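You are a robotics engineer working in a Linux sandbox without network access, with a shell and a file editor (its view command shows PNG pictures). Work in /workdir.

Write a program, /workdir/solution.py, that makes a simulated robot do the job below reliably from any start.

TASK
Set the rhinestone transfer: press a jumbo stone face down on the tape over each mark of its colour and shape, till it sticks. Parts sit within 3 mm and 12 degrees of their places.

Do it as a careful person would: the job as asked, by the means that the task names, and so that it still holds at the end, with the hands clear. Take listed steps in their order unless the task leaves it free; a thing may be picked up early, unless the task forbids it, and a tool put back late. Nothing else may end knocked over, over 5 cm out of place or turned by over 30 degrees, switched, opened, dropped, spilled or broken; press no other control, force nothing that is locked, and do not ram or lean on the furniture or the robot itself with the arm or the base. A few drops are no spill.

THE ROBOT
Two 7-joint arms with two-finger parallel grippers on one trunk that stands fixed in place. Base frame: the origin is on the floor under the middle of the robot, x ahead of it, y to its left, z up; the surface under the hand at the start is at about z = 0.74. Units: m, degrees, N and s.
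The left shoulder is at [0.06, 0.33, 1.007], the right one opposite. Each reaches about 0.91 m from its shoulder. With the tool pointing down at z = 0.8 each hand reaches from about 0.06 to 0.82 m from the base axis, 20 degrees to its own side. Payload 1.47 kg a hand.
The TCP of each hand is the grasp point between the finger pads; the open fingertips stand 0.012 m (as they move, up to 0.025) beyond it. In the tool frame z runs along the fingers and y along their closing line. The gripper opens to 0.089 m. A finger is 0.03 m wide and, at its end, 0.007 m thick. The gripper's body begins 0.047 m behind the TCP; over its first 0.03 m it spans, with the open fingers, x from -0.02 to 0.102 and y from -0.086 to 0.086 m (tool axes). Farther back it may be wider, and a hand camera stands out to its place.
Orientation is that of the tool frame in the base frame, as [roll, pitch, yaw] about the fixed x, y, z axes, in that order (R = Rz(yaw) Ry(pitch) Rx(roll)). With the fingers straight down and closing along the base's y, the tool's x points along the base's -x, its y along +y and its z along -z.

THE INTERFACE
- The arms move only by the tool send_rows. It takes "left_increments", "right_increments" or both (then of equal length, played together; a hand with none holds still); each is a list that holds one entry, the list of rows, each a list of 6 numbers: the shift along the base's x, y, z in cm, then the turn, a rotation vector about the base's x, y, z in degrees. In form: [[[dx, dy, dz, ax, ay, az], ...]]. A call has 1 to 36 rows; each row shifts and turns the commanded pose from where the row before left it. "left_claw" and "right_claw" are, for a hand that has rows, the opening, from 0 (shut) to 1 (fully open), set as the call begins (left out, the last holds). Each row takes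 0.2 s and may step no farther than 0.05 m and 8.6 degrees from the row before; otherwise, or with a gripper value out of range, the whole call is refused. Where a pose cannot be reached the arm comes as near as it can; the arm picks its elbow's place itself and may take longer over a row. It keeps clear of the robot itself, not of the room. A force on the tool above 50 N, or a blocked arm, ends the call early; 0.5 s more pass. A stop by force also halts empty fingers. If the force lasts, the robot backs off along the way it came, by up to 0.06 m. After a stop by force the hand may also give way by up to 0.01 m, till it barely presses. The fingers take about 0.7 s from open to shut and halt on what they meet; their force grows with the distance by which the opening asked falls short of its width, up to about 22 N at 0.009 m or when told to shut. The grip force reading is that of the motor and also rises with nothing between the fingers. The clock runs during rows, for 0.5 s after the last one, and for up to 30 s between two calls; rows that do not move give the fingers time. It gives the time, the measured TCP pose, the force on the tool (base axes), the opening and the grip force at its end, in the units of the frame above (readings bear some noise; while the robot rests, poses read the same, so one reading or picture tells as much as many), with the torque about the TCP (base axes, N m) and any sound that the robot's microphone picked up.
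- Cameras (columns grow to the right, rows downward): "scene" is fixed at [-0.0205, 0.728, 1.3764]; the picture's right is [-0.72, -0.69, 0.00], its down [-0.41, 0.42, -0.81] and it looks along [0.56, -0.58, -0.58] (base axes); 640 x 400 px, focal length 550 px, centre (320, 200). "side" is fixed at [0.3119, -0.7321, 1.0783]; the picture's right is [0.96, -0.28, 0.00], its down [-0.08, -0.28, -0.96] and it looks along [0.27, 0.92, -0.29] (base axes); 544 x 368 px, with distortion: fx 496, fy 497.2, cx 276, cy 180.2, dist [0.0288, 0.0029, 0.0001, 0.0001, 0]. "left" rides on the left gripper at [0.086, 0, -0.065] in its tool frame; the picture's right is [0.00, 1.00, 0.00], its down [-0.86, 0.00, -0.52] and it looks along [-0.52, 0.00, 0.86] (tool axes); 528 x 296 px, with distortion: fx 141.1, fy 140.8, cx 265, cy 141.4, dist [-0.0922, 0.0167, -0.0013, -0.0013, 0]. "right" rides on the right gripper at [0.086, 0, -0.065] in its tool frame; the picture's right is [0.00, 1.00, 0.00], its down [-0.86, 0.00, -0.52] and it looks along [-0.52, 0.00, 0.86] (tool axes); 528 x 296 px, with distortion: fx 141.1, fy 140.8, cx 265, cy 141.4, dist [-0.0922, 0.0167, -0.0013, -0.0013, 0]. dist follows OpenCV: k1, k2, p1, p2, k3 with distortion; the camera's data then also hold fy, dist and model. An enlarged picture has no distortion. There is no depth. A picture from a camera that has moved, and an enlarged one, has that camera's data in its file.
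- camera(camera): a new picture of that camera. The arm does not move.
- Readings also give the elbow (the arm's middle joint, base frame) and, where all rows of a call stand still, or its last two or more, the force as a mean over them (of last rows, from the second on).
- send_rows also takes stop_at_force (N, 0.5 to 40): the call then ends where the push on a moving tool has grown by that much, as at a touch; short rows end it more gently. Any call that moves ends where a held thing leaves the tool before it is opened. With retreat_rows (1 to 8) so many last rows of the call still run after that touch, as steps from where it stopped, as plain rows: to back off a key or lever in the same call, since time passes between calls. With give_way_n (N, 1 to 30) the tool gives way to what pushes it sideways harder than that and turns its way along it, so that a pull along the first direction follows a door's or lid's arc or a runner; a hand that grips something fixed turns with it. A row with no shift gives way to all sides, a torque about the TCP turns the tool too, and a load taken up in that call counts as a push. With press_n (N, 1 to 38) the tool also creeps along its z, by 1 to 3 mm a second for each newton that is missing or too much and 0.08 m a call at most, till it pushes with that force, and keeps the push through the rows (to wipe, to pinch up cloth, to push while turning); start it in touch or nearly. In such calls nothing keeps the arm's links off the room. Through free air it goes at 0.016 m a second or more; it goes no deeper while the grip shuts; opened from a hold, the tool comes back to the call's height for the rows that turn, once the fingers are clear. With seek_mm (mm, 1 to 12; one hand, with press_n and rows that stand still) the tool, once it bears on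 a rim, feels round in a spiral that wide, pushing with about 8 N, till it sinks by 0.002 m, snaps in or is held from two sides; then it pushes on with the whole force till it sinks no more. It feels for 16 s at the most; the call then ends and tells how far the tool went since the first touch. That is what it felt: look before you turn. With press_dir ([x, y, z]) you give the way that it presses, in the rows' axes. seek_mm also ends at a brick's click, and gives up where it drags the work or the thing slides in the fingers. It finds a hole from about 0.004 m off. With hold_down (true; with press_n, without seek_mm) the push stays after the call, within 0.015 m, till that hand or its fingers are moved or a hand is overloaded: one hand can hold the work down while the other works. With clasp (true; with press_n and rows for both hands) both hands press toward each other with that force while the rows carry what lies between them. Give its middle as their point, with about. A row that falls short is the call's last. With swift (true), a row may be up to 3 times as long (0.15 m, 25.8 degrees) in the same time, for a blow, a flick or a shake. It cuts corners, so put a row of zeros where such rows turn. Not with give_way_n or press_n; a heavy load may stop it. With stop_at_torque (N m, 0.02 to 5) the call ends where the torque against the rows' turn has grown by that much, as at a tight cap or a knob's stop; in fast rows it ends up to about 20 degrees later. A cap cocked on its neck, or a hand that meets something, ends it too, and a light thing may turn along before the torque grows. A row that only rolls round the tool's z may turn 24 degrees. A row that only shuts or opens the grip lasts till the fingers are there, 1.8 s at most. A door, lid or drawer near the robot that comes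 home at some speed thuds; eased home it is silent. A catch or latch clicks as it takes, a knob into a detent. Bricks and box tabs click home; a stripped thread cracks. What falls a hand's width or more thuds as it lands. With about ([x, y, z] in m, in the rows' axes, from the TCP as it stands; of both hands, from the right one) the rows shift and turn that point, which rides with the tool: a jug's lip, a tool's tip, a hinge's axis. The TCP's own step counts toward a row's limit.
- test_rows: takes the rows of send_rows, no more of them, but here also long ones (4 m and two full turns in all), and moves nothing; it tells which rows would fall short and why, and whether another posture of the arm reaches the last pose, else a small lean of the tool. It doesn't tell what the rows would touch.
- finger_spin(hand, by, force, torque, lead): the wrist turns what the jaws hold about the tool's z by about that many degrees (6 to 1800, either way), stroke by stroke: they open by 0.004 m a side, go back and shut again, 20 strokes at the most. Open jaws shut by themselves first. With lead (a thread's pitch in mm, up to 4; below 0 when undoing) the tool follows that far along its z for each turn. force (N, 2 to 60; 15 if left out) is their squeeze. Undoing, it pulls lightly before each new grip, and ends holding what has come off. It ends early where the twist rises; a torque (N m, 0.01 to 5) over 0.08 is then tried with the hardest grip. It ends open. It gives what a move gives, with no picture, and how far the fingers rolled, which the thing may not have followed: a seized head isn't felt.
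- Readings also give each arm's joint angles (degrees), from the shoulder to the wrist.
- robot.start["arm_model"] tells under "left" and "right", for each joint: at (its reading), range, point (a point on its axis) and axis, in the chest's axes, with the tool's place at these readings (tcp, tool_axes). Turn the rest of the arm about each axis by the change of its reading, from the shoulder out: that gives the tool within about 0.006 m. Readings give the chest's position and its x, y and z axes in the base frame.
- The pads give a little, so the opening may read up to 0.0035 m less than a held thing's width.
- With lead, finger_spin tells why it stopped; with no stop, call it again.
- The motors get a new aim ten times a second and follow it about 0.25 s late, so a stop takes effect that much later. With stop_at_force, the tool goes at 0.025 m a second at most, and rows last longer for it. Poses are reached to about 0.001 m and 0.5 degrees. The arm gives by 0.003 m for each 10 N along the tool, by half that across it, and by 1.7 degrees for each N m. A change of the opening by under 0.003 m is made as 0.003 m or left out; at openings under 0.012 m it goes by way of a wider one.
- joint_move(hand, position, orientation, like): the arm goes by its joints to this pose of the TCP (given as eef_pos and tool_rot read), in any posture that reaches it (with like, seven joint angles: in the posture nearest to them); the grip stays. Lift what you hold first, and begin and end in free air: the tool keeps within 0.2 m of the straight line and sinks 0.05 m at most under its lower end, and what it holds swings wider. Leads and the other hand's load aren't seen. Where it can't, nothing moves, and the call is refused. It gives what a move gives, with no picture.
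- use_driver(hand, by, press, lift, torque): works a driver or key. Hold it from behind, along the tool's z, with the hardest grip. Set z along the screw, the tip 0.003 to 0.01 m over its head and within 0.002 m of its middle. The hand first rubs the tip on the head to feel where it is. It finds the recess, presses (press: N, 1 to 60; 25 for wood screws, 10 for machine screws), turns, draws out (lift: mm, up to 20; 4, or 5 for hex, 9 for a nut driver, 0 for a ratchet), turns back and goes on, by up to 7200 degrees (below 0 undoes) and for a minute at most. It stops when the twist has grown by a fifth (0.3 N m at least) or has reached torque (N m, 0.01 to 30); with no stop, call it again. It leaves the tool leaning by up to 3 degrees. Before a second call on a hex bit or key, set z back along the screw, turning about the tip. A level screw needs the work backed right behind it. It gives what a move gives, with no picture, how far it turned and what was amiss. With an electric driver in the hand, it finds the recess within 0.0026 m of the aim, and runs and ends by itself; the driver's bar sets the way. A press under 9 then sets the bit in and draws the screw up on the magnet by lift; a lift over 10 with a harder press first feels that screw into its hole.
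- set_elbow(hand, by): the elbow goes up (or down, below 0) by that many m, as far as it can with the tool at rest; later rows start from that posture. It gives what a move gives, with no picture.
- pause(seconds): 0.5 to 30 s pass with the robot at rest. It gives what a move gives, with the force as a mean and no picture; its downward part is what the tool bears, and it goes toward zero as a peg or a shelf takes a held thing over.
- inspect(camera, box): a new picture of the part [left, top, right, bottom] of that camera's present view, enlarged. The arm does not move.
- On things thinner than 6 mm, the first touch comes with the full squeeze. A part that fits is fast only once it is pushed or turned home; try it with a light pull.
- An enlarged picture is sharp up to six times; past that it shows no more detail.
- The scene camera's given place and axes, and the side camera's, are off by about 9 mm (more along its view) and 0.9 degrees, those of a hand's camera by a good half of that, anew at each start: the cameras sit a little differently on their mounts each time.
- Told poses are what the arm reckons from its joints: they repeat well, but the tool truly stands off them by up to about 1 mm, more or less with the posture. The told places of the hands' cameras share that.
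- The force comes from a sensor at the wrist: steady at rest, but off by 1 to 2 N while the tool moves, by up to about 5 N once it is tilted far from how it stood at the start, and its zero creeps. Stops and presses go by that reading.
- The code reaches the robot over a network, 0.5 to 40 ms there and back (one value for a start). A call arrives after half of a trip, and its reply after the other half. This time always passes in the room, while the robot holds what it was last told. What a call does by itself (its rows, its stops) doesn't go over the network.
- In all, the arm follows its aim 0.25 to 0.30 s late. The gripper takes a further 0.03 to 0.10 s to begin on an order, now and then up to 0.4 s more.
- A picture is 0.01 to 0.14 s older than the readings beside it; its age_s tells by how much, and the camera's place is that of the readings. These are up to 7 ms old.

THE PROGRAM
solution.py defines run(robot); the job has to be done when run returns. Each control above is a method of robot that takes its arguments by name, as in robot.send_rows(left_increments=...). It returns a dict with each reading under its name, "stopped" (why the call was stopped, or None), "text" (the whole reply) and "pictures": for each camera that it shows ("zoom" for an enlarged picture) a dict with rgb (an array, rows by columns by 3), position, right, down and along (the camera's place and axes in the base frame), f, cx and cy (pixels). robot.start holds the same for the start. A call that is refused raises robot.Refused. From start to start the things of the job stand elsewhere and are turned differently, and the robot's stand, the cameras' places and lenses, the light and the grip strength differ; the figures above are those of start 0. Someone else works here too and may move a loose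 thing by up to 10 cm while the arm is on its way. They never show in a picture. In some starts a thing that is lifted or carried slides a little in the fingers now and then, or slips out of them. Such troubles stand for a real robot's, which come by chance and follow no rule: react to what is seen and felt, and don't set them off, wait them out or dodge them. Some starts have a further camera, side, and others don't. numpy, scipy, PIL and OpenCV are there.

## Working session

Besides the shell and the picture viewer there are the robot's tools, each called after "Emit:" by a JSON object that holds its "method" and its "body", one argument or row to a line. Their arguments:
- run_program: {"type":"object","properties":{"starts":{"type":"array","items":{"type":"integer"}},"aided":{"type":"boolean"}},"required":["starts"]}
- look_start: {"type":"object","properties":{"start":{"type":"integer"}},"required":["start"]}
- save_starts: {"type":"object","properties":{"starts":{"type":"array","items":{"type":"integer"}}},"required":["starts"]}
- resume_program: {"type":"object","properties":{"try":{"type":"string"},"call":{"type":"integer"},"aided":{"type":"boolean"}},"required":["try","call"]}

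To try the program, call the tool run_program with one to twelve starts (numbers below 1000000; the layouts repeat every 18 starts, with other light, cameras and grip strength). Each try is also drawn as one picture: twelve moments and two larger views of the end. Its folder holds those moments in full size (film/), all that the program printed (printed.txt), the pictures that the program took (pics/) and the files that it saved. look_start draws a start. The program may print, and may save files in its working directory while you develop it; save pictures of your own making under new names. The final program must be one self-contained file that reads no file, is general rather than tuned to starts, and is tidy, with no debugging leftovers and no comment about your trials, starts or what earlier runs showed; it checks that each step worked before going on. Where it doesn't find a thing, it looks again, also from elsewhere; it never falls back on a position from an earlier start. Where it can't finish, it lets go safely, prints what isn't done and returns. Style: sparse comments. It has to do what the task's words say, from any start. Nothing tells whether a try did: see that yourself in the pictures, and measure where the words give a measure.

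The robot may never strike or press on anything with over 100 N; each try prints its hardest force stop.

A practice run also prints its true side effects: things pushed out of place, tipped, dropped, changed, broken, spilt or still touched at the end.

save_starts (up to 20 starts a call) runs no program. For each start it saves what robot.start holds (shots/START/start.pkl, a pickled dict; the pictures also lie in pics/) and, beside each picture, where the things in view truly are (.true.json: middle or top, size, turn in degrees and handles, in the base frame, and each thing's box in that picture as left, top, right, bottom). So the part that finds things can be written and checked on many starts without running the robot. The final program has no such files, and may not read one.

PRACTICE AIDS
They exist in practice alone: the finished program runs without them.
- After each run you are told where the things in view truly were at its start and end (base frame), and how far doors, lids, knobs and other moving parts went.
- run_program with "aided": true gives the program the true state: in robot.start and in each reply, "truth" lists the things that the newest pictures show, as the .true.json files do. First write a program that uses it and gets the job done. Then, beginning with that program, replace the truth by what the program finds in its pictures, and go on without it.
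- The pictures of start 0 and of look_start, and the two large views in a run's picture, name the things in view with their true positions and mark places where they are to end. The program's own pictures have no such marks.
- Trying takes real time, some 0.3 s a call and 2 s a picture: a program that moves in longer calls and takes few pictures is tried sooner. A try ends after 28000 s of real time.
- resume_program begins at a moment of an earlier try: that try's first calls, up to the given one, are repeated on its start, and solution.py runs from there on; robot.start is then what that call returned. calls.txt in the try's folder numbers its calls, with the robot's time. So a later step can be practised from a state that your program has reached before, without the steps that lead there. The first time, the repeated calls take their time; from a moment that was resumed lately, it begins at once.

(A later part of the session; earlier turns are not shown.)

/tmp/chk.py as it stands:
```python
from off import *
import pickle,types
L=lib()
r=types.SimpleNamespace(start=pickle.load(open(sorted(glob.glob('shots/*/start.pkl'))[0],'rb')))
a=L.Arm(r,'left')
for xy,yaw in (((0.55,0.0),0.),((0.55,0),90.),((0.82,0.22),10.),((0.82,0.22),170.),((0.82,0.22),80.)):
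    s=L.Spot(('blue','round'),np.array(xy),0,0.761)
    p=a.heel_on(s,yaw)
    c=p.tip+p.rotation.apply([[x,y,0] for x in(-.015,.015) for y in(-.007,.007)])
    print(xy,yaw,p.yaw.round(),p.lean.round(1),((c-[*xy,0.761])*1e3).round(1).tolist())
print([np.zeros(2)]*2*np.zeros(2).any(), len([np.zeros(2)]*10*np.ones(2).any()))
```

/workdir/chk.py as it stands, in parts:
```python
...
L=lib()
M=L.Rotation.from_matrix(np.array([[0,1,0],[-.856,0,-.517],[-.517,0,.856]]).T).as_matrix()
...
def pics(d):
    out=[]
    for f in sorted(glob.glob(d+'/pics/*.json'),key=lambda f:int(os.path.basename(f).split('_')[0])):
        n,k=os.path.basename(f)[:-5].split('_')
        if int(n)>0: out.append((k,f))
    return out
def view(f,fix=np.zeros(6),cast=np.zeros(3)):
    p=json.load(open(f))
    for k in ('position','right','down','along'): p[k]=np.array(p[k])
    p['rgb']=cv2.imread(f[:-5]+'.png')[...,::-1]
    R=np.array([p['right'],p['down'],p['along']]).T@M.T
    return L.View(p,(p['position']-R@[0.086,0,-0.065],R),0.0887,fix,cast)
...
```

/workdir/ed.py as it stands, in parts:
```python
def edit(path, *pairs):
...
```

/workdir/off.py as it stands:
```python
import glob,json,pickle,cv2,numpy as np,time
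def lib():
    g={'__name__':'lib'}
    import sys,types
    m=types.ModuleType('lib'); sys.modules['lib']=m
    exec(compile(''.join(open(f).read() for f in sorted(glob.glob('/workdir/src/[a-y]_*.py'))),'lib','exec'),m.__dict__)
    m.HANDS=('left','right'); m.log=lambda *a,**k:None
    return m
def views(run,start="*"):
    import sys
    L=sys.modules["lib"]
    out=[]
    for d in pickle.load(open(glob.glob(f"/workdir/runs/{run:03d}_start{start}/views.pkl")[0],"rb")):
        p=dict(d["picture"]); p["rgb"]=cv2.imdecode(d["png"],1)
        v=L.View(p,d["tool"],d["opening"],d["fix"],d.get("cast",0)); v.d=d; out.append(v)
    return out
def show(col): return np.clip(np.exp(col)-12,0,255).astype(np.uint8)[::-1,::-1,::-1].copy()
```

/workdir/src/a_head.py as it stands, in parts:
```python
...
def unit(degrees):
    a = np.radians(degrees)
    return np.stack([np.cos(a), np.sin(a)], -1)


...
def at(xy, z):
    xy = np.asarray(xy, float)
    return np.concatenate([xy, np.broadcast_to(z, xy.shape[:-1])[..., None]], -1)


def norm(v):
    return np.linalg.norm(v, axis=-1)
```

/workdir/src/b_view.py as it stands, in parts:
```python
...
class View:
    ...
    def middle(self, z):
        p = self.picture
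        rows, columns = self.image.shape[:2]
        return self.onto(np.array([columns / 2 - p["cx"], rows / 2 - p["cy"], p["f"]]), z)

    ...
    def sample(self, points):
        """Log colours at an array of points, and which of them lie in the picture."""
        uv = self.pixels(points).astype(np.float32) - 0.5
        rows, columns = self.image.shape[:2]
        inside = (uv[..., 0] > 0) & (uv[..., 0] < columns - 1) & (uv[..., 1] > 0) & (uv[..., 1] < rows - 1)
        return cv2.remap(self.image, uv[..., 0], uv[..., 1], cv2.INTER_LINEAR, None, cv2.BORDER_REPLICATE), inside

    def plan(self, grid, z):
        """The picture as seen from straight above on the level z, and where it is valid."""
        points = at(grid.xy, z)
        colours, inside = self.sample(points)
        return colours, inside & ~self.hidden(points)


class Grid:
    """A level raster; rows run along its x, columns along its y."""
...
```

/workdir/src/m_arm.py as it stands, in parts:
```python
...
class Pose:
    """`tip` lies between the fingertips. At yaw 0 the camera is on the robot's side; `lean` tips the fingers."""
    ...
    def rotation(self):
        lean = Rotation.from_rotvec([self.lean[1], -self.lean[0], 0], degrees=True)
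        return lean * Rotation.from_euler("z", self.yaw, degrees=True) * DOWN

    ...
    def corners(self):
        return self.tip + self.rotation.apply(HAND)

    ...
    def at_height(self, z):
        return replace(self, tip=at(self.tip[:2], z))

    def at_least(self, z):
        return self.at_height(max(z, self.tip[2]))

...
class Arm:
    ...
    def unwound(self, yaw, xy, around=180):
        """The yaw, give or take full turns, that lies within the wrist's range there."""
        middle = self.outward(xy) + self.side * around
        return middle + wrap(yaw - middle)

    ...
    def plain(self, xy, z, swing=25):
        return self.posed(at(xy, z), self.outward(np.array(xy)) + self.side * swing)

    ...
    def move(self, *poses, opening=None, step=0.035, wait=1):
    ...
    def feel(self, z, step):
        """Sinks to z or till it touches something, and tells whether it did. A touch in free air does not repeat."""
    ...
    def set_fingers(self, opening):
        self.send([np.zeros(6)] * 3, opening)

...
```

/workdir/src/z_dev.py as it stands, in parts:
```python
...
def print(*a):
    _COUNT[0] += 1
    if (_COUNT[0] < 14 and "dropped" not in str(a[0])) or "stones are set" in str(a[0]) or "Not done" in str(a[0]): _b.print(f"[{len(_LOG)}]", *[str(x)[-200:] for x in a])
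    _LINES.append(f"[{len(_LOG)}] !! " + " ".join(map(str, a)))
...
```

```bash
cd /workdir && sed -n 1002,1250p solution.py; wc -l src/*; cat build.sh final.sh ed.py
```

```text
        return stone

    def put_aside(self):
        arm = self.arm
        for _ in range(3):
            xy = self.free_place()
            pose = arm.plain(xy, CARRY_Z + 0.005, 25 if self.tilt[0] > -SLIGHT_LEAN else 180)
            pose.lean = turn(self.tilt, pose.yaw)
            self.travel(pose)
            level = LOOSE_Z - self.held.z
            arm.move(pose.at_height(level + 0.014), step=0.012)
            arm.feel(level - 0.004, 0.0008)
            if arm.aim.tip[2] < level + 0.004:
                break
            self.table.free[norm(self.table.grid.xy - xy) < 0.06] = 0
            arm.lift()
        else:
            arm.feel(level - 0.004, 0.0015)
        self.stones.append(replace(self.let_go(), z=LOOSE_Z, score=2))
        arm.lift()

    def seat(self, target):
        """The pose that brings the held stone onto the target with the most room for the fingers."""
        arm, held = self.arm, self.held
        yaws = YAWS if held.is_round else np.array([target.angle - held.angle])
        costs = self.setting_costs(target, yaws, held.pinch(0)[0][:1])[:, 0] + abs(wrap(yaws - arm.aim.yaw)) / 200
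        if costs.min() > 40:
            raise Trouble(f"the fingers have no room at the {target.name} mark with this grip")
        yaw = yaws[np.argmin(costs)]
        return arm.posed(at(target.xy - turn(held.xy, yaw), CARRY_Z), yaw)

    def line_up(self, mark):
        """Hovers over the mark and measures it and the held stone; gives the mark as seen and the held stone's view."""
        arm, target, searched = self.arm, mark.out_of(self.board), False
        for _ in range(5):
            self.travel(self.seat(target))
            tracked = self.track_board()
            target, pose = mark.out_of(self.board), arm.pose
            expected, level = self.held.out_of(pose.frame).xy, pose.tip[2] + self.held.z
            view = arm.look([target.xy, expected], [BOARD_Z, level], 0.026)
            seen = study(view, target.xy, BOARD_Z, mark_edge, 0.002, mark.kind[1:])
            if tracked and seen.score > 0.4 and seen.kind == mark.kind:
                target = replace(target, xy=seen.xy)
            elif not searched:
                self.find_board()
                target, searched = mark.out_of(self.board), True
                continue
            stone = study(view, expected, level, reach=0.008, shapes=self.held.kind[1:])
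            if stone.score < 0.2:
                raise Trouble(f"the {mark.name} stone does not sit well in the fingers")
            self.held = replace(stone.into(pose.frame), kind=self.held.kind, z=self.held.z)
            goal = self.seat(target)
            if norm(goal.tip - pose.tip) < 0.008 and abs(goal.yaw - pose.yaw) < 13:
                return target, stone, pose
        raise Trouble(f"the hand could not be lined up with the {mark.name} mark")

    def lay(self, target, sighting, hover):
        """Lets the held stone go just above the tape, so that the opening fingers cannot tear it loose."""
        arm = self.arm
        for _ in range(4):
            level, goal = SET_Z - self.held.z + RELEASE_GAP, self.seat(target)
            arm.move(goal.at_height(min(level + 0.011, arm.aim.tip[2] + 0.004)), step=0.012)
            idle = arm.push
            touched = arm.feel(level, 0.0006) or arm.push - idle > 0.9
            if touched:
                # It sits lower in the fingers than thought, which also corrects its sighting.
                rise = SET_Z - arm.pose.tip[2]
                if rise < 0.001:
                    raise Trouble(f"something is in the way at the {target.name} mark")
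                again = sighting.on_level(hover.tip[2] + rise).into(hover.frame)
                self.held = replace(self.held, xy=again.xy, z=rise)
            miss = self.held.out_of(arm.pose.frame).xy - target.xy
            if not touched and norm(miss) < 0.0012:
                break
        return replace(self.let_go(), z=SET_Z)

    def approach(self, stone):
        """Brings the shut fingertips over a stone."""
        arm = self.arm
        poses = [arm.heel_on(stone, yaw) for yaw in YAWS]
        efforts = [abs(pose.yaw - arm.aim.yaw) / 200 + (pose.lean @ unit(pose.yaw + 90) / 5) ** 2 for pose in poses]
        self.travel(poses[np.argmin(self.hand_costs(poses)[:, 0] + efforts)].at_least(CARRY_Z), 0)

    def press(self, stone, shift=np.zeros(2)):
        """Bears on a stone's back with the shut fingertips, and draws it along by `shift`."""
        arm = self.arm
        pose = arm.heel_on(stone, arm.aim.yaw)
        arm.move(arm.aim.at_least(stone.z + 0.008), step=0.006)
        arm.move(pose.at_height(pose.tip[2] + 0.005), opening=0, step=0.012, wait=2)
        idle = arm.push
        if not arm.feel(pose.tip[2] - 0.003, 0.0008):
            raise Trouble(f"the {stone.name} stone is not under the fingers")
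        still = [np.zeros(6)] * 3
        slide = [np.r_[shift * 10, 0, 0, 0, 0]] * 10 if shift.any() else []
        for extra in range(4):
            arm.send(still + slide + still, press_n=PRESS + extra + max(idle, 0), press_dir=[0, 0, -1])
            pressed = arm.push - idle
            if slide or pressed > 0.7 * PRESS:
                break
        arm.aim = replace(arm.aim, tip=at(arm.aim.tip[:2] + shift, arm.pose.tip[2] - 0.0004 * pressed))
        arm.move(arm.aim.at_height(CARRY_Z), step=0.03)
        if pressed < 0.7 * PRESS and not slide:
            raise Trouble(f"the {stone.name} stone was pressed too lightly")

    def draw_clear(self, stone, clutter):
        """Draws a stone that is hemmed in over the table, away from the clutter and toward the arm."""
        paths = stone.xy + unit(YAWS)[:, None] * np.linspace(0.005, 0.03, 6)[:, None]
        crowding = squeeze(norm(paths[..., None, :] - clutter).min(-1, initial=1), 0.03, 0.01).sum(1)
        goal = paths[np.argmin(crowding + 50 * norm(paths[:, -1] - self.arm.shoulder[:2])), -1]
        self.approach(stone)
        self.press(stone, goal - stone.xy)
        stone.xy = goal
        self.withdraw()

    def judge(self, mark, stone, share):
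        """Keeps a stone (in the board's axes) as set if it is within this share of the tolerance, else as loose."""
        turned = abs(wrap(stone.angle - mark.angle)) * (not mark.is_round)
        self.placed.pop(mark, None)
        if norm(stone.xy - mark.xy) < MOST_OFF * share and turned < MOST_TURNED * share:
            self.placed[mark] = stone
        else:
            self.stones.append(replace(stone.out_of(self.board), score=2))
            print(f"The {mark.name} stone is {norm(stone.xy - mark.xy) * 1e3:.1f} mm and {turned:.0f} degrees off.")

    def set_held(self, mark):
        arm = self.arm
        target, sighting, hover = self.line_up(mark)
        bias = target.into(self.board).xy - mark.xy
        self.unsure = True
        self.press(self.lay(target, sighting, hover))
        arm.move(hover, opening=LOOK_OPENING)
        if not self.track_board():
            self.find_board()
            self.travel(arm.posed(at(mark.out_of(self.board).xy, CARRY_Z), hover.yaw))
            self.track_board()
        xy = mark.out_of(self.board).xy
        stone = study(arm.look(xy, SET_Z, 0.03), xy, SET_Z, reach=0.005, shapes=mark.kind[1:])
        if stone.score < 0.25:
            raise Trouble(f"no stone shows on the {mark.name} mark")
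        stone = stone.into(self.board)
        self.judge(mark, replace(stone, kind=mark.kind, xy=stone.xy - bias), 0.7)
        self.unsure = False

    def step(self, mark):
        """Moves one stone: onto the mark if it can, else to a handier place."""
        option = None if self.unsure else self.choose(mark)
        if option is None and self.surveys < 30:
            self.survey()
            option = self.choose(mark)
        if option is None:
            raise Trouble(f"no {mark.name} stone was found")
        stone, arm = option
        self.use(arm)
        stone.failures += 1
        clutter = self.examine(stone)
        grip = self.plan_grip(stone, clutter, mark if stone.kind == mark.kind else None)
        if grip.room < 0.001 and stone.z < LOOSE_Z + 0.002 and stone.failures < 3:
            return self.draw_clear(stone, clutter)
        self.failed_grips.append(grip)
        self.take(stone, grip)
        self.failed_grips.pop()
        if grip.direct:
            self.set_held(mark)
        else:
            self.put_aside()

    def recover(self):
        """After trouble: up, and what is still held goes down on a bare place, or else where the hand is."""
        for _ in range(3):
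            try:
                self.arm.lift()
                if self.held is not None and self.arm.opening < 0.012:
                    self.held, self.unsure = None, True
                if self.held is not None:
                    self.put_aside()
                self.withdraw()
                return
            except Trouble as trouble:
                print(f"While recovering, {trouble}.")
        if self.held is not None:
            self.arm.feel(TABLE_Z, 0.001)
            self.let_go()
            self.unsure = True

    def attempt(self, action, *arguments):
        try:
            action(*arguments)
            return True
        except Trouble as trouble:
            print(f"A step failed: {trouble}.")
            self.recover()
            return False

    def review(self):
        """Measures every set stone once more, from two sides."""
        self.use(min(self.arms, key=lambda a: norm(self.board[:2] - a.shoulder[:2])))
        arm, sightings = self.arm, {mark: [] for mark in self.placed}
        self.find_board()
        for swing in (30, 130):
            self.travel(arm.plain(self.board[:2], BOARD_Z + 0.13, swing), FULL_OPENING)
            if not self.track_board():
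                raise Trouble("the board's edges do not show")
            for mark, found in sightings.items():
                xy = mark.out_of(self.board).xy
                found.append(study(arm.look(xy, SET_Z, 0.03), xy, SET_Z, reach=0.005).into(self.board))
        for mark, found in sightings.items():
            good = [s for s in found if s.score > 0.25 and s.kind[0] in (None, mark.kind[0])]
            if good:
                angle = max(good, key=lambda s: s.score).angle
                self.judge(mark, Spot(mark.kind, np.mean([s.xy for s in good], 0), angle, SET_Z), 0.9)
            else:
                del self.placed[mark]
                self.unsure = True

    def finish(self):
        """Presses all set stones a second time, and measures them before and after."""
        self.review()
        for stone in self.set_stones():
            self.approach(stone)
            self.press(stone)
        self.review()

    def work(self):
        for arm in self.arms:
            arm.park()
        self.read_sheet()
        for _ in range(3):
            for mark in self.marks:
                for _ in range(6):
                    if mark not in self.placed:
                        self.attempt(self.step, mark)
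            finished = self.attempt(self.finish)
            if finished and len(self.placed) == len(self.marks):
                return
        missing = [mark.name for mark in self.marks if mark not in self.placed]
        raise Trouble(f"these marks have no stone: {', '.join(missing)}" if missing else "the last pressing failed")


def run(robot):
    job = Job(robot)
    try:
        job.work()
        print(f"All {len(job.marks)} stones are set.")
    except (Trouble, robot.Refused) as trouble:
        print(f"Not done, with {len(job.placed)} of {len(job.marks)} stones set: {trouble}.")
    finally:
        if job.arm is not None:
            job.recover()
            job.attempt(job.arm.park)
   57 src/a_head.py
   88 src/b_view.py
   91 src/c_board.py
  179 src/d_stones.py
  105 src/e_room.py
  212 src/m_arm.py
  525 src/p_job.py
   43 src/z_dev.py
    3 src/zz_amp.py
   18 src/zz_drop.py
   15 src/zz_hand.py
   36 src/zz_kick.py
    4 src/zz_lab0.py
   67 src/zz_lab1.py
   69 src/zz_x.py
 1512 total
#!/bin/bash
# build.sh [extra files]: concatenates the parts into solution.py
cd /workdir; cat src/[a-y]_*.py "$@" > solution.py; python3 -m py_compile solution.py
#!/bin/bash
cd /workdir; cat src/[a-y]_*.py | grep -v '^ *log(' > solution.py; python3 -m py_compile solution.py; awk 'length>120{print FILENAME": "FNR}' solution.py; wc -l solution.py
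def edit(path, *pairs):
    s=open(path).read()
    for a,b in pairs:
        if isinstance(a,tuple):
            i=s.index(a[0]); j=s.index(a[1],i) if a[1] else len(s); s=s[:i]+b+s[j:]
        else:
            assert s.count(a)==1,(path,a,s.count(a)); s=s.replace(a,b)
    open(path,'w').write(s)
```

```bash
cd /workdir && sed -n 300,318p runs/041_start68408/calls.txt | tr '\n' ';'; python seq.py runs/041_start68408 302 365 8 160
```

```text
300 367.9 s camera;301 367.9 s inspect;302 371.5 s send_rows;303 371.5 s inspect;304 373.1 s send_rows;305 373.1 s inspect;306 379.7 s send_rows;307 379.7 s inspect;308 381.1 s send_rows;309 383.6 s send_rows;310 384.9 s send_rows;311 386.4 s send_rows;312 389.9 s send_rows;313 390.8 s send_rows;314 395.3 s send_rows;315 395.4 s inspect;316 395.4 s inspect;317 395.4 s inspect;318 395.4 s inspect;
```

View /workdir/v/m1.png

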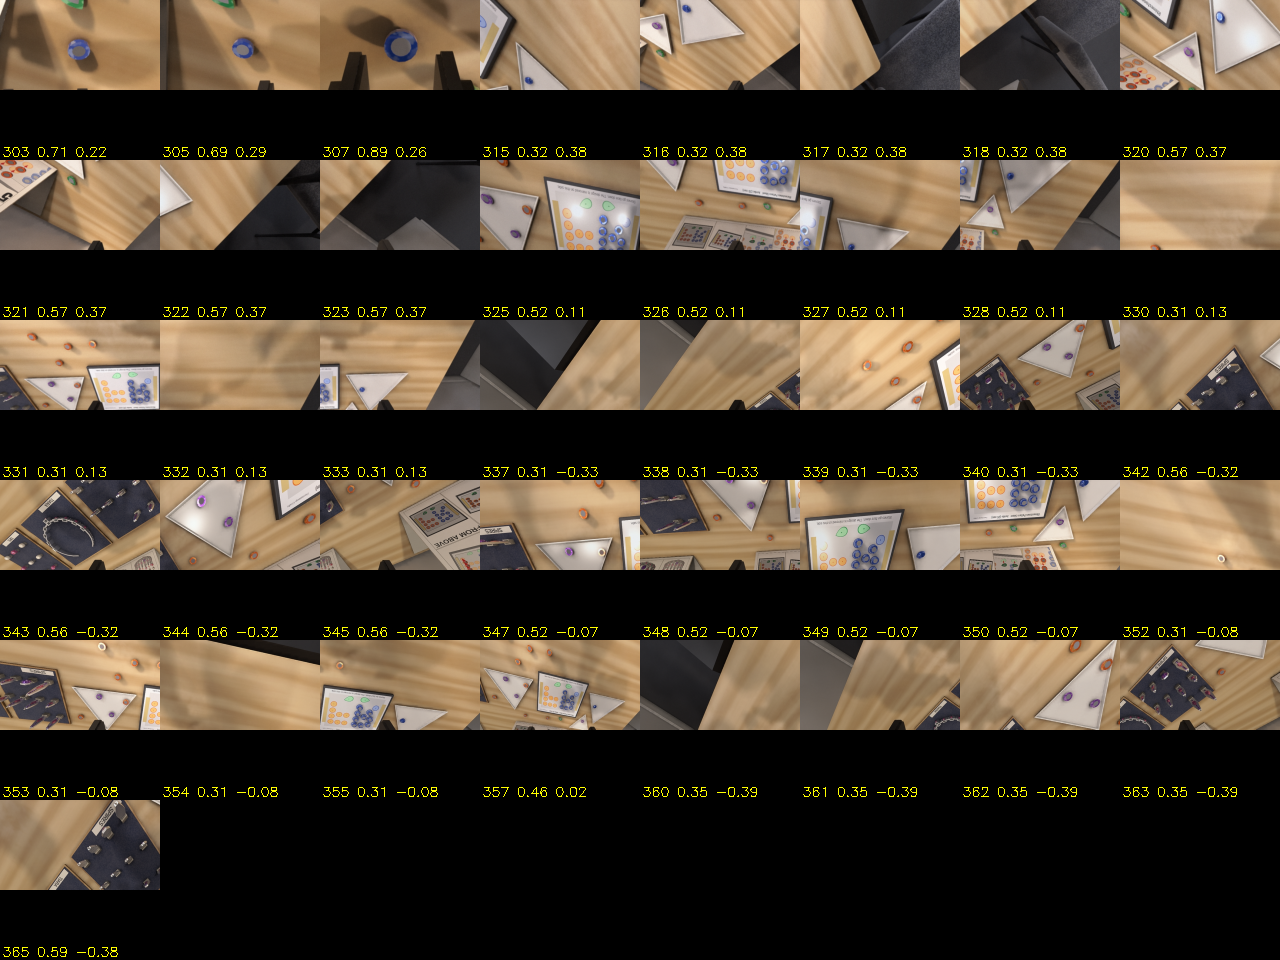

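```bash
cd /workdir && cat > t2.py <<'E'
from chk import *
d='runs/041_start68408'
C=[l.split() for l in open(d+'/calls.txt')]
C=[c for c in C if len(c)>3]
shots=[int(c[0]) for c in C if c[3] in('inspect','camera')]
T=[]
for n,(k,f) in zip(shots,pics(d)):
    j=json.load(open(f))
    R=np.array([j['right'],j['down'],j['along']]).T@M.T
    tcp=np.array(j['position'])-R@[0.086,0,-0.065]
    if n in (303,305,307): print(n,np.round(tcp,3),np.round(R[:,2],2),np.round(R[:,0],2), view(f).middle(0.749))
    if n in (315,316,320,327,328,333):
        v=view(f); g=L.Grid((0.60,0.21),0.05,0.0005)
        T.append(np.clip(np.exp(v.plan(g,0.75)[0])-12,0,255).astype(np.uint8)[::-1,::-1,::-1])
cv2.imwrite('v/a1.png',np.hstack(T))
E
python t2.py
```

```text
303 [0.805 0.248 0.853] [ 0.19 -0.02 -0.98] [-0.92 -0.35 -0.17] [0.81119711 0.27065048]
305 [0.779 0.322 0.855] [ 0.07  0.   -1.  ] [-0.93 -0.36 -0.07] [0.81264734 0.27258041]
307 [0.819 0.276 0.809] [ 0.22 -0.06 -0.97] [ 0.94 -0.27  0.22] [0.82760997 0.27489021]
```

View /workdir/v/a1.png

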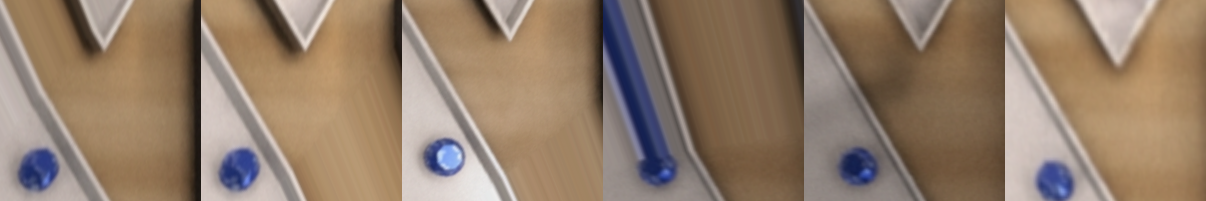

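```bash
cd /workdir && cat src/z_dev.py src/zz_drop.py off.py; python chk.py 41 2>&1 | cut -c1-260
```

```text
# ================= development only
import pickle as _pickle, sys as _sys, traceback as _tb, builtins as _b
_LOG, _LINES, _COUNT = [], [], [0]
def log(tag, **values):
    _LINES.append(f"[{len(_LOG)}] " + tag + " " + " ".join(f"{k}={np.round(np.asarray(v, float), 2 if k == 'score' else 1).tolist()}" for k, v in values.items()))
def print(*a):
    _COUNT[0] += 1
    if (_COUNT[0] < 14 and "dropped" not in str(a[0])) or "stones are set" in str(a[0]) or "Not done" in str(a[0]): _b.print(f"[{len(_LOG)}]", *[str(x)[-200:] for x in a])
    _LINES.append(f"[{len(_LOG)}] !! " + " ".join(map(str, a)))
_view = Arm.view
def _logged(self, picture):
    v = _view(self, picture)
    if picture is not self.lens:
        f = _sys._getframe(1); names = []
        while f and len(names) < 5: names.append(f.f_code.co_name); f = f.f_back
        _LOG.append(dict(hand=self.hand, tool=v.tool, opening=v.opening, fix=self.fix.copy(), cast=self.cast.copy(), stack=names, t=self.reading["t"],
                         picture={k: x for k, x in picture.items() if k != "rgb"}, board=_JOB[0].board if _JOB else None,
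                         png=cv2.imencode(".png", picture["rgb"])[1]))
    return v
Arm.view = _logged
_JOB = []
_init = Job.__init__
def _init2(self, robot):
    _init(self, robot); _JOB.append(self)
Job.__init__ = _init2
_survey = Job.survey
def _survey2(self):
    _survey(self)
    _LINES.append(f"[{len(_LOG)}] survey " + " ".join(f"{s.kind[0][0]}{s.kind[1][0]}{s.score}({s.xy[0]*1e3:.0f},{s.xy[1]*1e3:.0f},{s.z*1e3-749:.0f})" for s in sorted(self.stones, key=lambda s: s.kind)))
Job.survey = _survey2
_run = run
def run(robot):
    try:
        _run(robot)
        if "after" in globals(): after(robot, _JOB[0])
    except Exception:
        print(_tb.format_exc())
    finally:
        _pickle.dump(_LOG, open("views.pkl", "wb"))
        open("log.txt", "w").write("\n".join(_LINES) + "\n")
        _b.print(*[l for l in _LINES if " kick " in l][-1:])

# ---- practice only: drops the held stone on its way
_travel, _N, _RNG = Job.travel, [0], [None]
def _dropping(self, goal, opening=None):
    if self.held is not None and self.arm.opening > 0.012:
        if _RNG[0] is None: _RNG[0] = np.random.default_rng(int(self.board[1] * 1e6) % 1000)
        _N[0] += 1
        if _N[0] % 5 == 3:
            arm = self.arm; start = arm.aim.at_least(CARRY_Z)
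            mid = start.toward(goal, _RNG[0].uniform(0.55, 1.0))
            _travel(self, mid)
            xy = self.held.out_of(arm.pose.frame).xy
            _b.print(f"[{len(_LOG)}] drop {self.held.kind[0][0]}", np.round(turn(xy - self.board[:2], -self.board[2]) * 1e3).tolist(), "set", len(self.placed))
            _LINES.append(f"[{len(_LOG)}] DROP at {xy.round(3)}")
            arm.set_fingers(0.035); arm.set_fingers(0)
            raise Trouble("dropped")
    _travel(self, goal, opening)
Job.travel = _dropping
import glob,json,pickle,cv2,numpy as np,time
def lib():
    g={'__name__':'lib'}
    import sys,types
    m=types.ModuleType('lib'); sys.modules['lib']=m
    exec(compile(''.join(open(f).read() for f in sorted(glob.glob('/workdir/src/[a-y]_*.py'))),'lib','exec'),m.__dict__)
    m.HANDS=('left','right'); m.log=lambda *a,**k:None
    return m
def views(run,start="*"):
    import sys
    L=sys.modules["lib"]
    out=[]
    for d in pickle.load(open(glob.glob(f"/workdir/runs/{run:03d}_start{start}/views.pkl")[0],"rb")):
        p=dict(d["picture"]); p["rgb"]=cv2.imdecode(d["png"],1)
        v=L.View(p,d["tool"],d["opening"],d["fix"],d.get("cast",0)); v.d=d; out.append(v)
    return out
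def show(col): return np.clip(np.exp(col)-12,0,255).astype(np.uint8)[::-1,::-1,::-1].copy()
041_start57602 max off 1.0 mean 0.5 drops off [0.3 0.5] turned [[-1, -1], [-1, -1]] odd [] []
041_start59403 max off 1.5 mean 0.8 drops off [0.3 0.7] turned [[-2, -2], [0, 0]] odd [] []
041_start66607 max off 1.9 mean 0.6 drops off [0.8 0.7] turned [[-1, -1], [-1, -1]] odd [] []
041_start68408 max off 4.2 mean 0.7 drops off [0.5 0.9] turned [[-1, -1], [2, 0]] odd [(('blue', -75.6, -39.7, 0), [((None, 'drop'), 0.25), ((None, 'drop'), 0.25)])] [(('blue', -75.6, -39.7, 0), [([6.0, 2.4], 0.25), ([2.5, -2.1], 0.25)])]
041_start70209 max off 2.0 mean 0.8 drops off [2.  0.8] turned [[-1, -1], [-1, -2]] odd [] [(('green', -28.7, -67.5, 180), [([-1.2, 2.0], 0.71), ([-0.6, 1.6], 0.73)])]
041_start72010 max off 1.1 mean 0.6 drops off [0.3 1. ] turned [[-2, -1], [-1, -1]] odd [] []
```

View /workdir/v/m1.png

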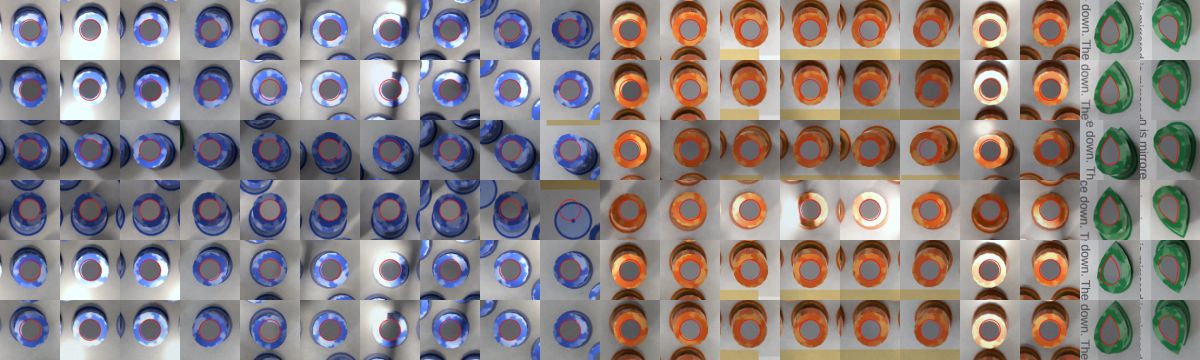

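```bash
cd /workdir && cat > src/zz_l2.py <<'E'


def run(robot):
    arm = Arm.__new__(Arm); arm.robot, arm.hand, arm.reading, arm.side = robot, "left", robot.start, 1
    arm.shoulder = np.array([0.06, 0.33, 1.007])
    print(list(robot.start.keys()))
    print(arm.opening, robot.start["left_gripper_force"], arm.pose, arm.joints)
    r = robot.camera(camera="left")
    for t in r["truth"]:
        if "blue" in str(t.get("name")): print(t)
    robot.inspect(camera="left", box=[225, 130, 305, 200])
    robot.inspect(camera="scene", box=[0, 0, 640, 400])
E
./build.sh src/zz_l2.py
```

```text
(no output)
```

Emit:
{"method": "resume_program", "body": {
  "try": "041_start68408",
  "call": 311,
  "aided": true
}}

```text
start 68408: the program ran to its end; ended at 386 s after 3 calls; force stops 0; side effects: tr blue is still touched; picture: runs/042_start68408/film.png
truly, at the start (base frame, m): pattern board middle [0.565, 0.035, 0.746], turned -90.0 degrees; jumbo orange stone middle [0.706, -0.018, 0.744], turned -59.0 degrees; jumbo orange stone middle [0.631, -0.306, 0.744], turned -155.0 degrees; jumbo orange stone middle [0.716, -0.154, 0.744], turned 11.0 degrees; jumbo orange stone middle [0.4, -0.12, 0.744], turned -12.0 degrees; jumbo orange stone middle [0.451, -0.169, 0.744], turned 12.0 degrees; jumbo orange stone middle [0.395, -0.044, 0.744], turned -120.0 degrees; jumbo orange stone middle [0.369, -0.211, 0.744], turned 20.0 degrees; jumbo orange stone middle [0.537, -0.14, 0.748], turned -58.0 degrees; jumbo blue stone middle [0.302, 0.125, 0.744], turned -74.0 degrees; jumbo blue stone middle [0.46, 0.383, 0.744], turned 67.0 degrees; jumbo blue stone middle [0.686, 0.328, 0.744], turned 179.0 degrees; jumbo blue stone middle [0.361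, 0.189, 0.744], turned 108.0 degrees; jumbo blue stone middle [0.573, 0.185, 0.744], turned -153.0 degrees; jumbo blue stone middle [0.435, 0.142, 0.744], turned -70.0 degrees; jumbo blue stone middle [0.36, 0.141, 0.744], turned 127.0 degrees
truly, at the end (base frame, m): pattern board middle [0.565, 0.035, 0.746], turned -90.0 degrees; jumbo orange stone middle [0.706, -0.018, 0.744], turned -59.0 degrees; jumbo orange stone middle [0.631, -0.306, 0.744], turned -155.0 degrees; jumbo orange stone middle [0.716, -0.154, 0.744], turned 11.0 degrees; jumbo orange stone middle [0.4, -0.12, 0.744], turned -12.0 degrees; jumbo orange stone middle [0.451, -0.169, 0.744], turned 12.0 degrees; jumbo orange stone middle [0.395, -0.044, 0.744], turned -120.0 degrees; jumbo orange stone middle [0.369, -0.211, 0.744], turned 20.0 degrees; jumbo orange stone middle [0.537, -0.14, 0.748], turned -58.0 degrees; jumbo blue stone middle [0.556, 0.051, 0.756], turned -67.0 degrees; jumbo blue stone middle [0.61, 0.051, 0.756], turned 37.0 degrees; jumbo blue stone middle [0.546, 0.094, 0.756], turned 151.0 degrees; jumbo blue stone middle [0.529, 0.051, 0.756], turned 116.0 degrees; jumbo blue stone middle [0.61, 0.078, 0.756], turned -160.0 degrees; jumbo blue stone middle [0.568, 0.077, 0.756], turned 31.0 degrees; jumbo blue stone middle [0.583, 0.051, 0.756], turned 140.0 degrees
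['stopped', 'text', 't', 'left_eef_pos', 'left_tool_rot', 'left_wrist_force', 'left_ft_torque', 'left_opening', 'left_gripper_force', 'left_joint angles', 'left_elbow', 'right_eef_pos', 'right_tool_rot', 'right_wrist_force', 'right_ft_torque', 'right_opening', 'right_gripper_force', 'right_joint angles', 'right_elbow', "left joints allow a turn about the tool's z of", 'chest position', 'chest axes', 'truth', 'pictures', 'arm_model']
0.0196 28.6 Pose(tip=array([0.82397706, 0.27590354, 0.78493101]), yaw=np.float64(164.01130517313257), lean=array([12.42806119, -3.45877513])) [4.9, 63.7, -3.7, 48.3, 7.3, 55.6, -15.8]
{'name': 'jumbo blue stone', 'centre': [0.556, 0.051, 0.756], 'size': [0.02, 0.02, 0.009], 'yaw': -67.0, 'tilt': 0, 'foot_top_z': [0.752, 0.761]}
{'name': 'jumbo blue stone', 'centre': [0.61, 0.051, 0.756], 'size': [0.02, 0.02, 0.009], 'yaw': 37.0, 'tilt': 0, 'foot_top_z': [0.752, 0.761]}
{'name': 'jumbo blue stone', 'centre': [0.546, 0.094, 0.756], 'size': [0.02, 0.02, 0.009], 'yaw': 151.0, 'tilt': 0, 'foot_top_z': [0.752, 0.761]}
{'name': 'jumbo blue stone', 'centre': [0.529, 0.051, 0.756], 'size': [0.02, 0.02, 0.009], 'yaw': 116.0, 'tilt': 0, 'foot_top_z': [0.752, 0.761]}
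{'name': 'jumbo blue stone', 'centre': [0.61, 0.078, 0.756], 'size': [0.02, 0.02, 0.009], 'yaw': -160.0, 'tilt': 0, 'foot_top_z': [0.752, 0.761]}
{'name': 'jumbo blue stone', 'centre': [0.568, 0.077, 0.756], 'size': [0.02, 0.02, 0.009], 'yaw': 31.0, 'tilt': 0, 'foot_top_z': [0.752, 0.761]}
{'name': 'jumbo blue stone', 'centre': [0.583, 0.051, 0.756], 'size': [0.02, 0.02, 0.009], 'yaw': 140.0, 'tilt': 0, 'foot_top_z': [0.752, 0.761]}
```

```bash
cd /workdir && ls runs/042_start68408/pics; python - <<'E'
import cv2,glob,numpy as np
a=cv2.imread(sorted(glob.glob('runs/042_start68408/pics/*_zoom.png'))[0])
b=cv2.imread(sorted(glob.glob('runs/041_start68408/pics/*_zoom.png'),key=lambda f:int(f.split('/')[-1].split('_')[0]))[0])
cv2.imwrite('v/a1.png',cv2.resize(a,None,fx=0.7,fy=0.7))
E
```

```text
351_left.json
351_left.png
352_zoom.json
352_zoom.png
353_zoom.json
353_zoom.png
```

View /workdir/v/a1.png

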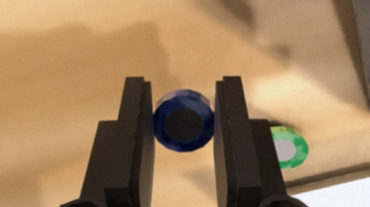

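```bash
cd /workdir && cat > src/zz_l2.py <<'E'


def lab_arm(robot):
    arm = Arm.__new__(Arm); arm.robot, arm.hand, arm.reading, arm.side = robot, "left", robot.start, 1
    arm.shoulder = np.array([0.06, 0.33, 1.007]); arm.span, arm.wrist_back, arm.wrist_aside = 5, 0.2, 0
    arm.fix, arm.cast = np.zeros(6), np.zeros(3)
    arm.aim = arm.pose
    return arm


def seen(arm, xy, tag):
    arm.move(arm.aim.at_least(0.80), arm.plain(xy, 0.82), opening=0.04)
    r = arm.robot.inspect(camera="left", box=[190, 60, 340, 170])
    t = min((t for t in r["truth"] if "stone" in t["name"]), key=lambda t: norm(np.array(t["centre"][:2]) - xy))
    print(tag, t["name"], t["centre"], t["tilt"], t["foot_top_z"], "moved", np.round((np.array(t["centre"][:2]) - xy) * 1e3))
    return np.array(t["centre"])


def leaning(arm, point, yaw, lean, ahead, bite):
    pose = Pose(np.zeros(3), arm.unwound(yaw, point), lean * unit(yaw))
    pose.tip = point - pose.rotation.apply([-ahead, 0, -bite])
    return pose


def run(robot):
    arm = lab_arm(robot)
    c = seen(arm, np.array([0.568, 0.242]), "tray")
    p = leaning(arm, c, 30, 0, 0, 0.002)
    arm.move(p.at_height(0.785), opening=0.03); arm.move(p, step=0.01); arm.set_fingers(0); print(arm.opening); arm.lift()
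    home = np.array([0.42, 0.24])
    arm.move(arm.aim.at_least(0.79), Pose(at(home, 0.79), 30))
    arm.move(Pose(at(home, 0.75), 30)); arm.feel(0.74, 0.0008); arm.set_fingers(0.026); arm.lift()
    c = seen(arm, home, "home")
    for up, down in ((50, 30), (45, 20), (55, 33), (40, 10), (50, 25)):
        yaw = 90
        p = leaning(arm, at(c[:2], 0.7445), yaw, -up, 0.0125, 0.0025)
        print("low", p.corners[:, 2].min().round(4))
        arm.move(p.at_height(0.80), opening=0.03); arm.move(p.at_height(p.tip[2] + 0.012), step=0.012)
        t = arm.feel(p.tip[2], 0.001); arm.set_fingers(0); print("touch", t, arm.opening)
        arm.move(arm.aim.at_height(0.79), step=0.012)
        q = leaning(arm, at(home, 0.75), yaw, down, 0.0125, 0.0025)
        lift = max(0, 0.741 - q.corners[:, 2].min()); q = q.at_height(q.tip[2] + lift)
        arm.move(q.at_height(0.80)); arm.move(q.at_height(q.tip[2] + 0.006), step=0.012)
        t = arm.feel(q.tip[2], 0.001); print("lift", round(lift, 4), t)
        r = robot.inspect(camera="left", box=[215, 115, 315, 205])
        print("held", [(x["centre"], x["tilt"]) for x in r["truth"] if "stone" in x["name"] and norm(np.array(x["centre"][:2]) - home) < 0.03])
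        arm.set_fingers(0.026)
        r = robot.inspect(camera="left", box=[215, 115, 315, 205])
        arm.move(arm.aim.at_height(0.80), step=0.012)
        c = seen(arm, home, f"turn {up}+{down}")
        if c[2] > 0.747:
            arm.move(Pose(at(c[:2] + 0.035 * unit(yaw), 0.79), yaw), opening=0)
            arm.move(arm.aim.at_height(0.754), step=0.012)
            arm.move(Pose(at(c[:2] + 0.005 * unit(yaw), 0.754), yaw), step=0.004)
            c = seen(arm, c[:2], "  pushed")
E
./build.sh src/zz_l2.py
```

```text
(no output)
```

Emit:
{"method": "resume_program", "body": {
  "try": "041_start68408",
  "call": 313,
  "aided": true
}}

```text
start 68408: the program crashed; ended at 400 s after 4 calls; force stops 0; side effects: tr blue is still touched; picture: runs/043_start68408/film.png
truly, at the start (base frame, m): pattern board middle [0.565, 0.035, 0.746], turned -90.0 degrees; jumbo orange stone middle [0.706, -0.018, 0.744], turned -59.0 degrees; jumbo orange stone middle [0.631, -0.306, 0.744], turned -155.0 degrees; jumbo orange stone middle [0.716, -0.154, 0.744], turned 11.0 degrees; jumbo orange stone middle [0.4, -0.12, 0.744], turned -12.0 degrees; jumbo orange stone middle [0.451, -0.169, 0.744], turned 12.0 degrees; jumbo orange stone middle [0.395, -0.044, 0.744], turned -120.0 degrees; jumbo orange stone middle [0.369, -0.211, 0.744], turned 20.0 degrees; jumbo orange stone middle [0.537, -0.14, 0.748], turned -58.0 degrees; jumbo blue stone middle [0.302, 0.125, 0.744], turned -74.0 degrees; jumbo blue stone middle [0.46, 0.383, 0.744], turned 67.0 degrees; jumbo blue stone middle [0.686, 0.328, 0.744], turned 179.0 degrees; jumbo blue stone middle [0.361, 0.189, 0.744], turned 108.0 degrees; jumbo blue stone middle [0.573, 0.185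, 0.744], turned -153.0 degrees; jumbo blue stone middle [0.435, 0.142, 0.744], turned -70.0 degrees; jumbo blue stone middle [0.36, 0.141, 0.744], turned 127.0 degrees
truly, at the end (base frame, m): pattern board middle [0.565, 0.035, 0.746], turned -90.0 degrees; jumbo orange stone middle [0.706, -0.018, 0.744], turned -59.0 degrees; jumbo orange stone middle [0.631, -0.306, 0.744], turned -155.0 degrees; jumbo orange stone middle [0.716, -0.154, 0.744], turned 11.0 degrees; jumbo orange stone middle [0.4, -0.12, 0.744], turned -12.0 degrees; jumbo orange stone middle [0.451, -0.169, 0.744], turned 12.0 degrees; jumbo orange stone middle [0.395, -0.044, 0.744], turned -120.0 degrees; jumbo orange stone middle [0.369, -0.211, 0.744], turned 20.0 degrees; jumbo orange stone middle [0.537, -0.14, 0.748], turned -58.0 degrees; jumbo blue stone middle [0.556, 0.051, 0.756], turned -67.0 degrees; jumbo blue stone middle [0.61, 0.051, 0.756], turned 37.0 degrees; jumbo blue stone middle [0.546, 0.094, 0.756], turned 151.0 degrees; jumbo blue stone middle [0.529, 0.051, 0.756], turned 116.0 degrees; jumbo blue stone middle [0.61, 0.078, 0.756], turned -160.0 degrees; jumbo blue stone middle [0.568, 0.077, 0.756], turned 31.0 degrees; jumbo blue stone middle [0.583, 0.051, 0.756], turned 140.0 degrees
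tray jumbo blue stone [0.546, 0.094, 0.756] 0 [0.752, 0.761] moved [ -22. -148.]
Traceback (most recent call last):
  File "solution.py", line 1286, in run
    arm.move(p.at_height(0.785), opening=0.03); arm.move(p, step=0.01); arm.set_fingers(0); print(arm.opening); arm.lift()
                                                ~~~~~~~~^^^^^^^^^^^^^^
  File "solution.py", line 671, in move
    raise Trouble(f"the {self.hand} arm did not get to {goal.tip.round(3)}")
<run_path>.Trouble: the left arm did not get to [0.546 0.094 0.754]
```

```bash
cd /workdir && python - <<'E'
from ed import edit
edit('src/zz_l2.py',('np.array([0.568, 0.242]), "tray"','np.array([0.46, 0.383]), "first"'),('home = np.array([0.42, 0.24])','home = np.array([0.41, 0.29])'),
('    return np.array(t["centre"])','    assert norm(np.array(t["centre"][:2]) - xy) < 0.07\n    return np.array(t["centre"])'))
E
./build.sh src/zz_l2.py
```

```text
(no output)
```

Emit:
{"method": "resume_program", "body": {
  "try": "041_start68408",
  "call": 4,
  "aided": true
}}

```text
start 68408: the program ran to its end; ended at 147 s after 84 calls; force stops 0; side effects: none; picture: runs/044_start68408/film.png
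truly, at the start (base frame, m): pattern board middle [0.565, 0.035, 0.746], turned -90.0 degrees; jumbo orange stone middle [0.706, -0.018, 0.744], turned -59.0 degrees; jumbo orange stone middle [0.631, -0.306, 0.744], turned -155.0 degrees; jumbo orange stone middle [0.716, -0.154, 0.744], turned 11.0 degrees; jumbo orange stone middle [0.4, -0.12, 0.744], turned -12.0 degrees; jumbo orange stone middle [0.451, -0.169, 0.744], turned 12.0 degrees; jumbo orange stone middle [0.395, -0.044, 0.744], turned -120.0 degrees; jumbo orange stone middle [0.369, -0.211, 0.744], turned 20.0 degrees; jumbo orange stone middle [0.537, -0.14, 0.748], turned -58.0 degrees; jumbo blue stone middle [0.302, 0.125, 0.744], turned -74.0 degrees; jumbo blue stone middle [0.46, 0.383, 0.744], turned 67.0 degrees; jumbo blue stone middle [0.686, 0.328, 0.744], turned 179.0 degrees; jumbo blue stone middle [0.361, 0.189, 0.744], turned 108.0 degrees; jumbo blue stone middle [0.573, 0.185, 0.744], turned -153.0 degrees; jumbo blue stone middle [0.435, 0.142, 0.744], turned -70.0 degrees; jumbo blue stone middle [0.36, 0.141, 0.744], turned 127.0 degrees
truly, at the end (base frame, m): pattern board middle [0.565, 0.035, 0.746], turned -90.0 degrees; jumbo orange stone middle [0.706, -0.018, 0.744], turned -59.0 degrees; jumbo orange stone middle [0.631, -0.306, 0.744], turned -155.0 degrees; jumbo orange stone middle [0.716, -0.154, 0.744], turned 11.0 degrees; jumbo orange stone middle [0.4, -0.12, 0.744], turned -12.0 degrees; jumbo orange stone middle [0.451, -0.169, 0.744], turned 12.0 degrees; jumbo orange stone middle [0.395, -0.044, 0.744], turned -120.0 degrees; jumbo orange stone middle [0.369, -0.211, 0.744], turned 20.0 degrees; jumbo orange stone middle [0.537, -0.14, 0.748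], turned -58.0 degrees; jumbo blue stone middle [0.302, 0.125, 0.744], turned -74.0 degrees; jumbo blue stone middle [0.409, 0.308, 0.744], turned 96.0 degrees; jumbo blue stone middle [0.686, 0.328, 0.744], turned 179.0 degrees; jumbo blue stone middle [0.361, 0.189, 0.744], turned 108.0 degrees; jumbo blue stone middle [0.573, 0.185, 0.744], turned -153.0 degrees; jumbo blue stone middle [0.435, 0.142, 0.744], turned -70.0 degrees; jumbo blue stone middle [0.36, 0.141, 0.744], turned 127.0 degrees
first jumbo blue stone [0.46, 0.383, 0.744] 0 [0.74, 0.749] moved [0. 0.]
0.0196
home jumbo blue stone [0.41, 0.289, 0.744] 0 [0.74, 0.749] moved [ 0. -1.]
low 0.741
touch False 0.0199
lift 0.0069 False
held [([0.411, 0.291, 0.758], 80)]
turn 50+30 jumbo blue stone [0.408, 0.307, 0.744] 0 [0.74, 0.749] moved [-2. 17.]
low 0.741
touch False 0.0199
lift 0.0028 False
held [([0.411, 0.291, 0.753], 65)]
turn 45+20 jumbo blue stone [0.407, 0.3, 0.744] 0 [0.74, 0.749] moved [-3. 10.]
low 0.741
touch False 0.0199
lift 0.0081 False
held [([0.411, 0.29, 0.758], 88)]
turn 55+33 jumbo blue stone [0.414, 0.307, 0.744] 0 [0.74, 0.749] moved [ 4. 17.]
low 0.741
touch False 0.0196
lift 0 False
held [([0.411, 0.291, 0.749], 50)]
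turn 40+10 jumbo blue stone [0.414, 0.298, 0.744] 0 [0.74, 0.749] moved [4. 8.]
low 0.741
touch False 0.0196
lift 0.0049 False
held [([0.41, 0.291, 0.755], 75)]
turn 50+25 jumbo blue stone [0.409, 0.308, 0.744] 0 [0.74, 0.749] moved [-1. 18.]
```

```bash
cd /workdir && python - <<'E'
import cv2,glob,numpy as np
F=sorted(glob.glob('runs/044_start68408/pics/*_zoom.png'),key=lambda f:int(f.split('/')[-1].split('_')[0]))[2:]
T=[cv2.resize(cv2.imread(f),(230,207)) for f in F]
cv2.imwrite('v/a1.png',np.vstack([np.hstack(T[i::3][:5]) for i in range(2)]))
E
```

```text
(no output)
```

View /workdir/v/a1.png

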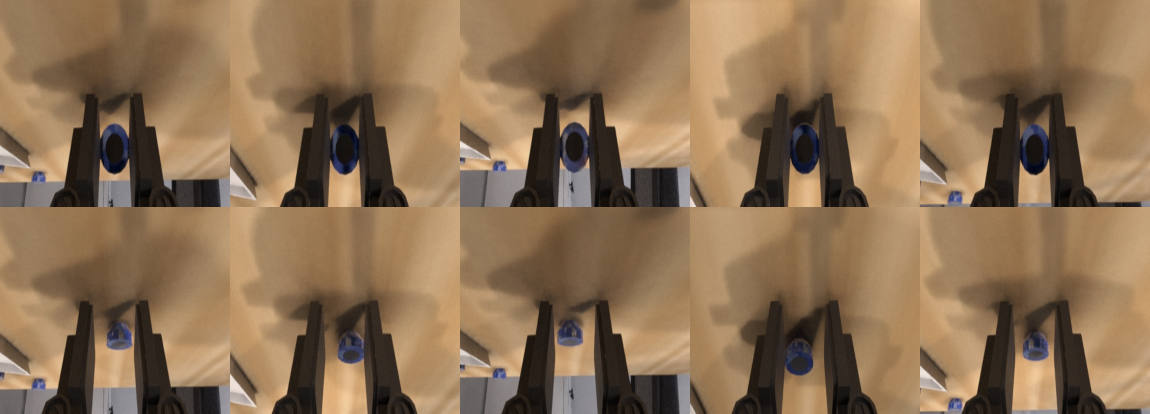

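```bash
cd /workdir && cat > t3.py <<'E'
from chk import *
F=sorted(glob.glob('runs/044_start68408/pics/*_zoom.json'),key=lambda f:int(f.split('/')[-1].split('_')[0]))[2:]
T=[]
for f,c in ((F[1],(0.408,0.307,0.7445)),(F[7],(0.414,0.307,0.7445)),(F[10],(0.414,0.298,0.7445))):
    v=view(f); c=np.array(c); d=c-v.eye; d/=L.norm(d); r=np.cross(d,[0,0,1]); r/=L.norm(r); u=np.cross(r,d)
    a,b=np.meshgrid(np.linspace(-.02,.02,400),np.linspace(.015,-.015,300))
    T.append(np.clip((np.exp(v.sample(c+a[...,None]*r+b[...,None]*u)[0])-12)*1.6,0,255).astype(np.uint8)[...,::-1]); print(np.degrees(np.arcsin(-d[2])))
cv2.imwrite('v/a1.png',np.hstack(T))
E
python t3.py
```

```text
14.862922032694023
12.483344474420912
31.397731008009504
```

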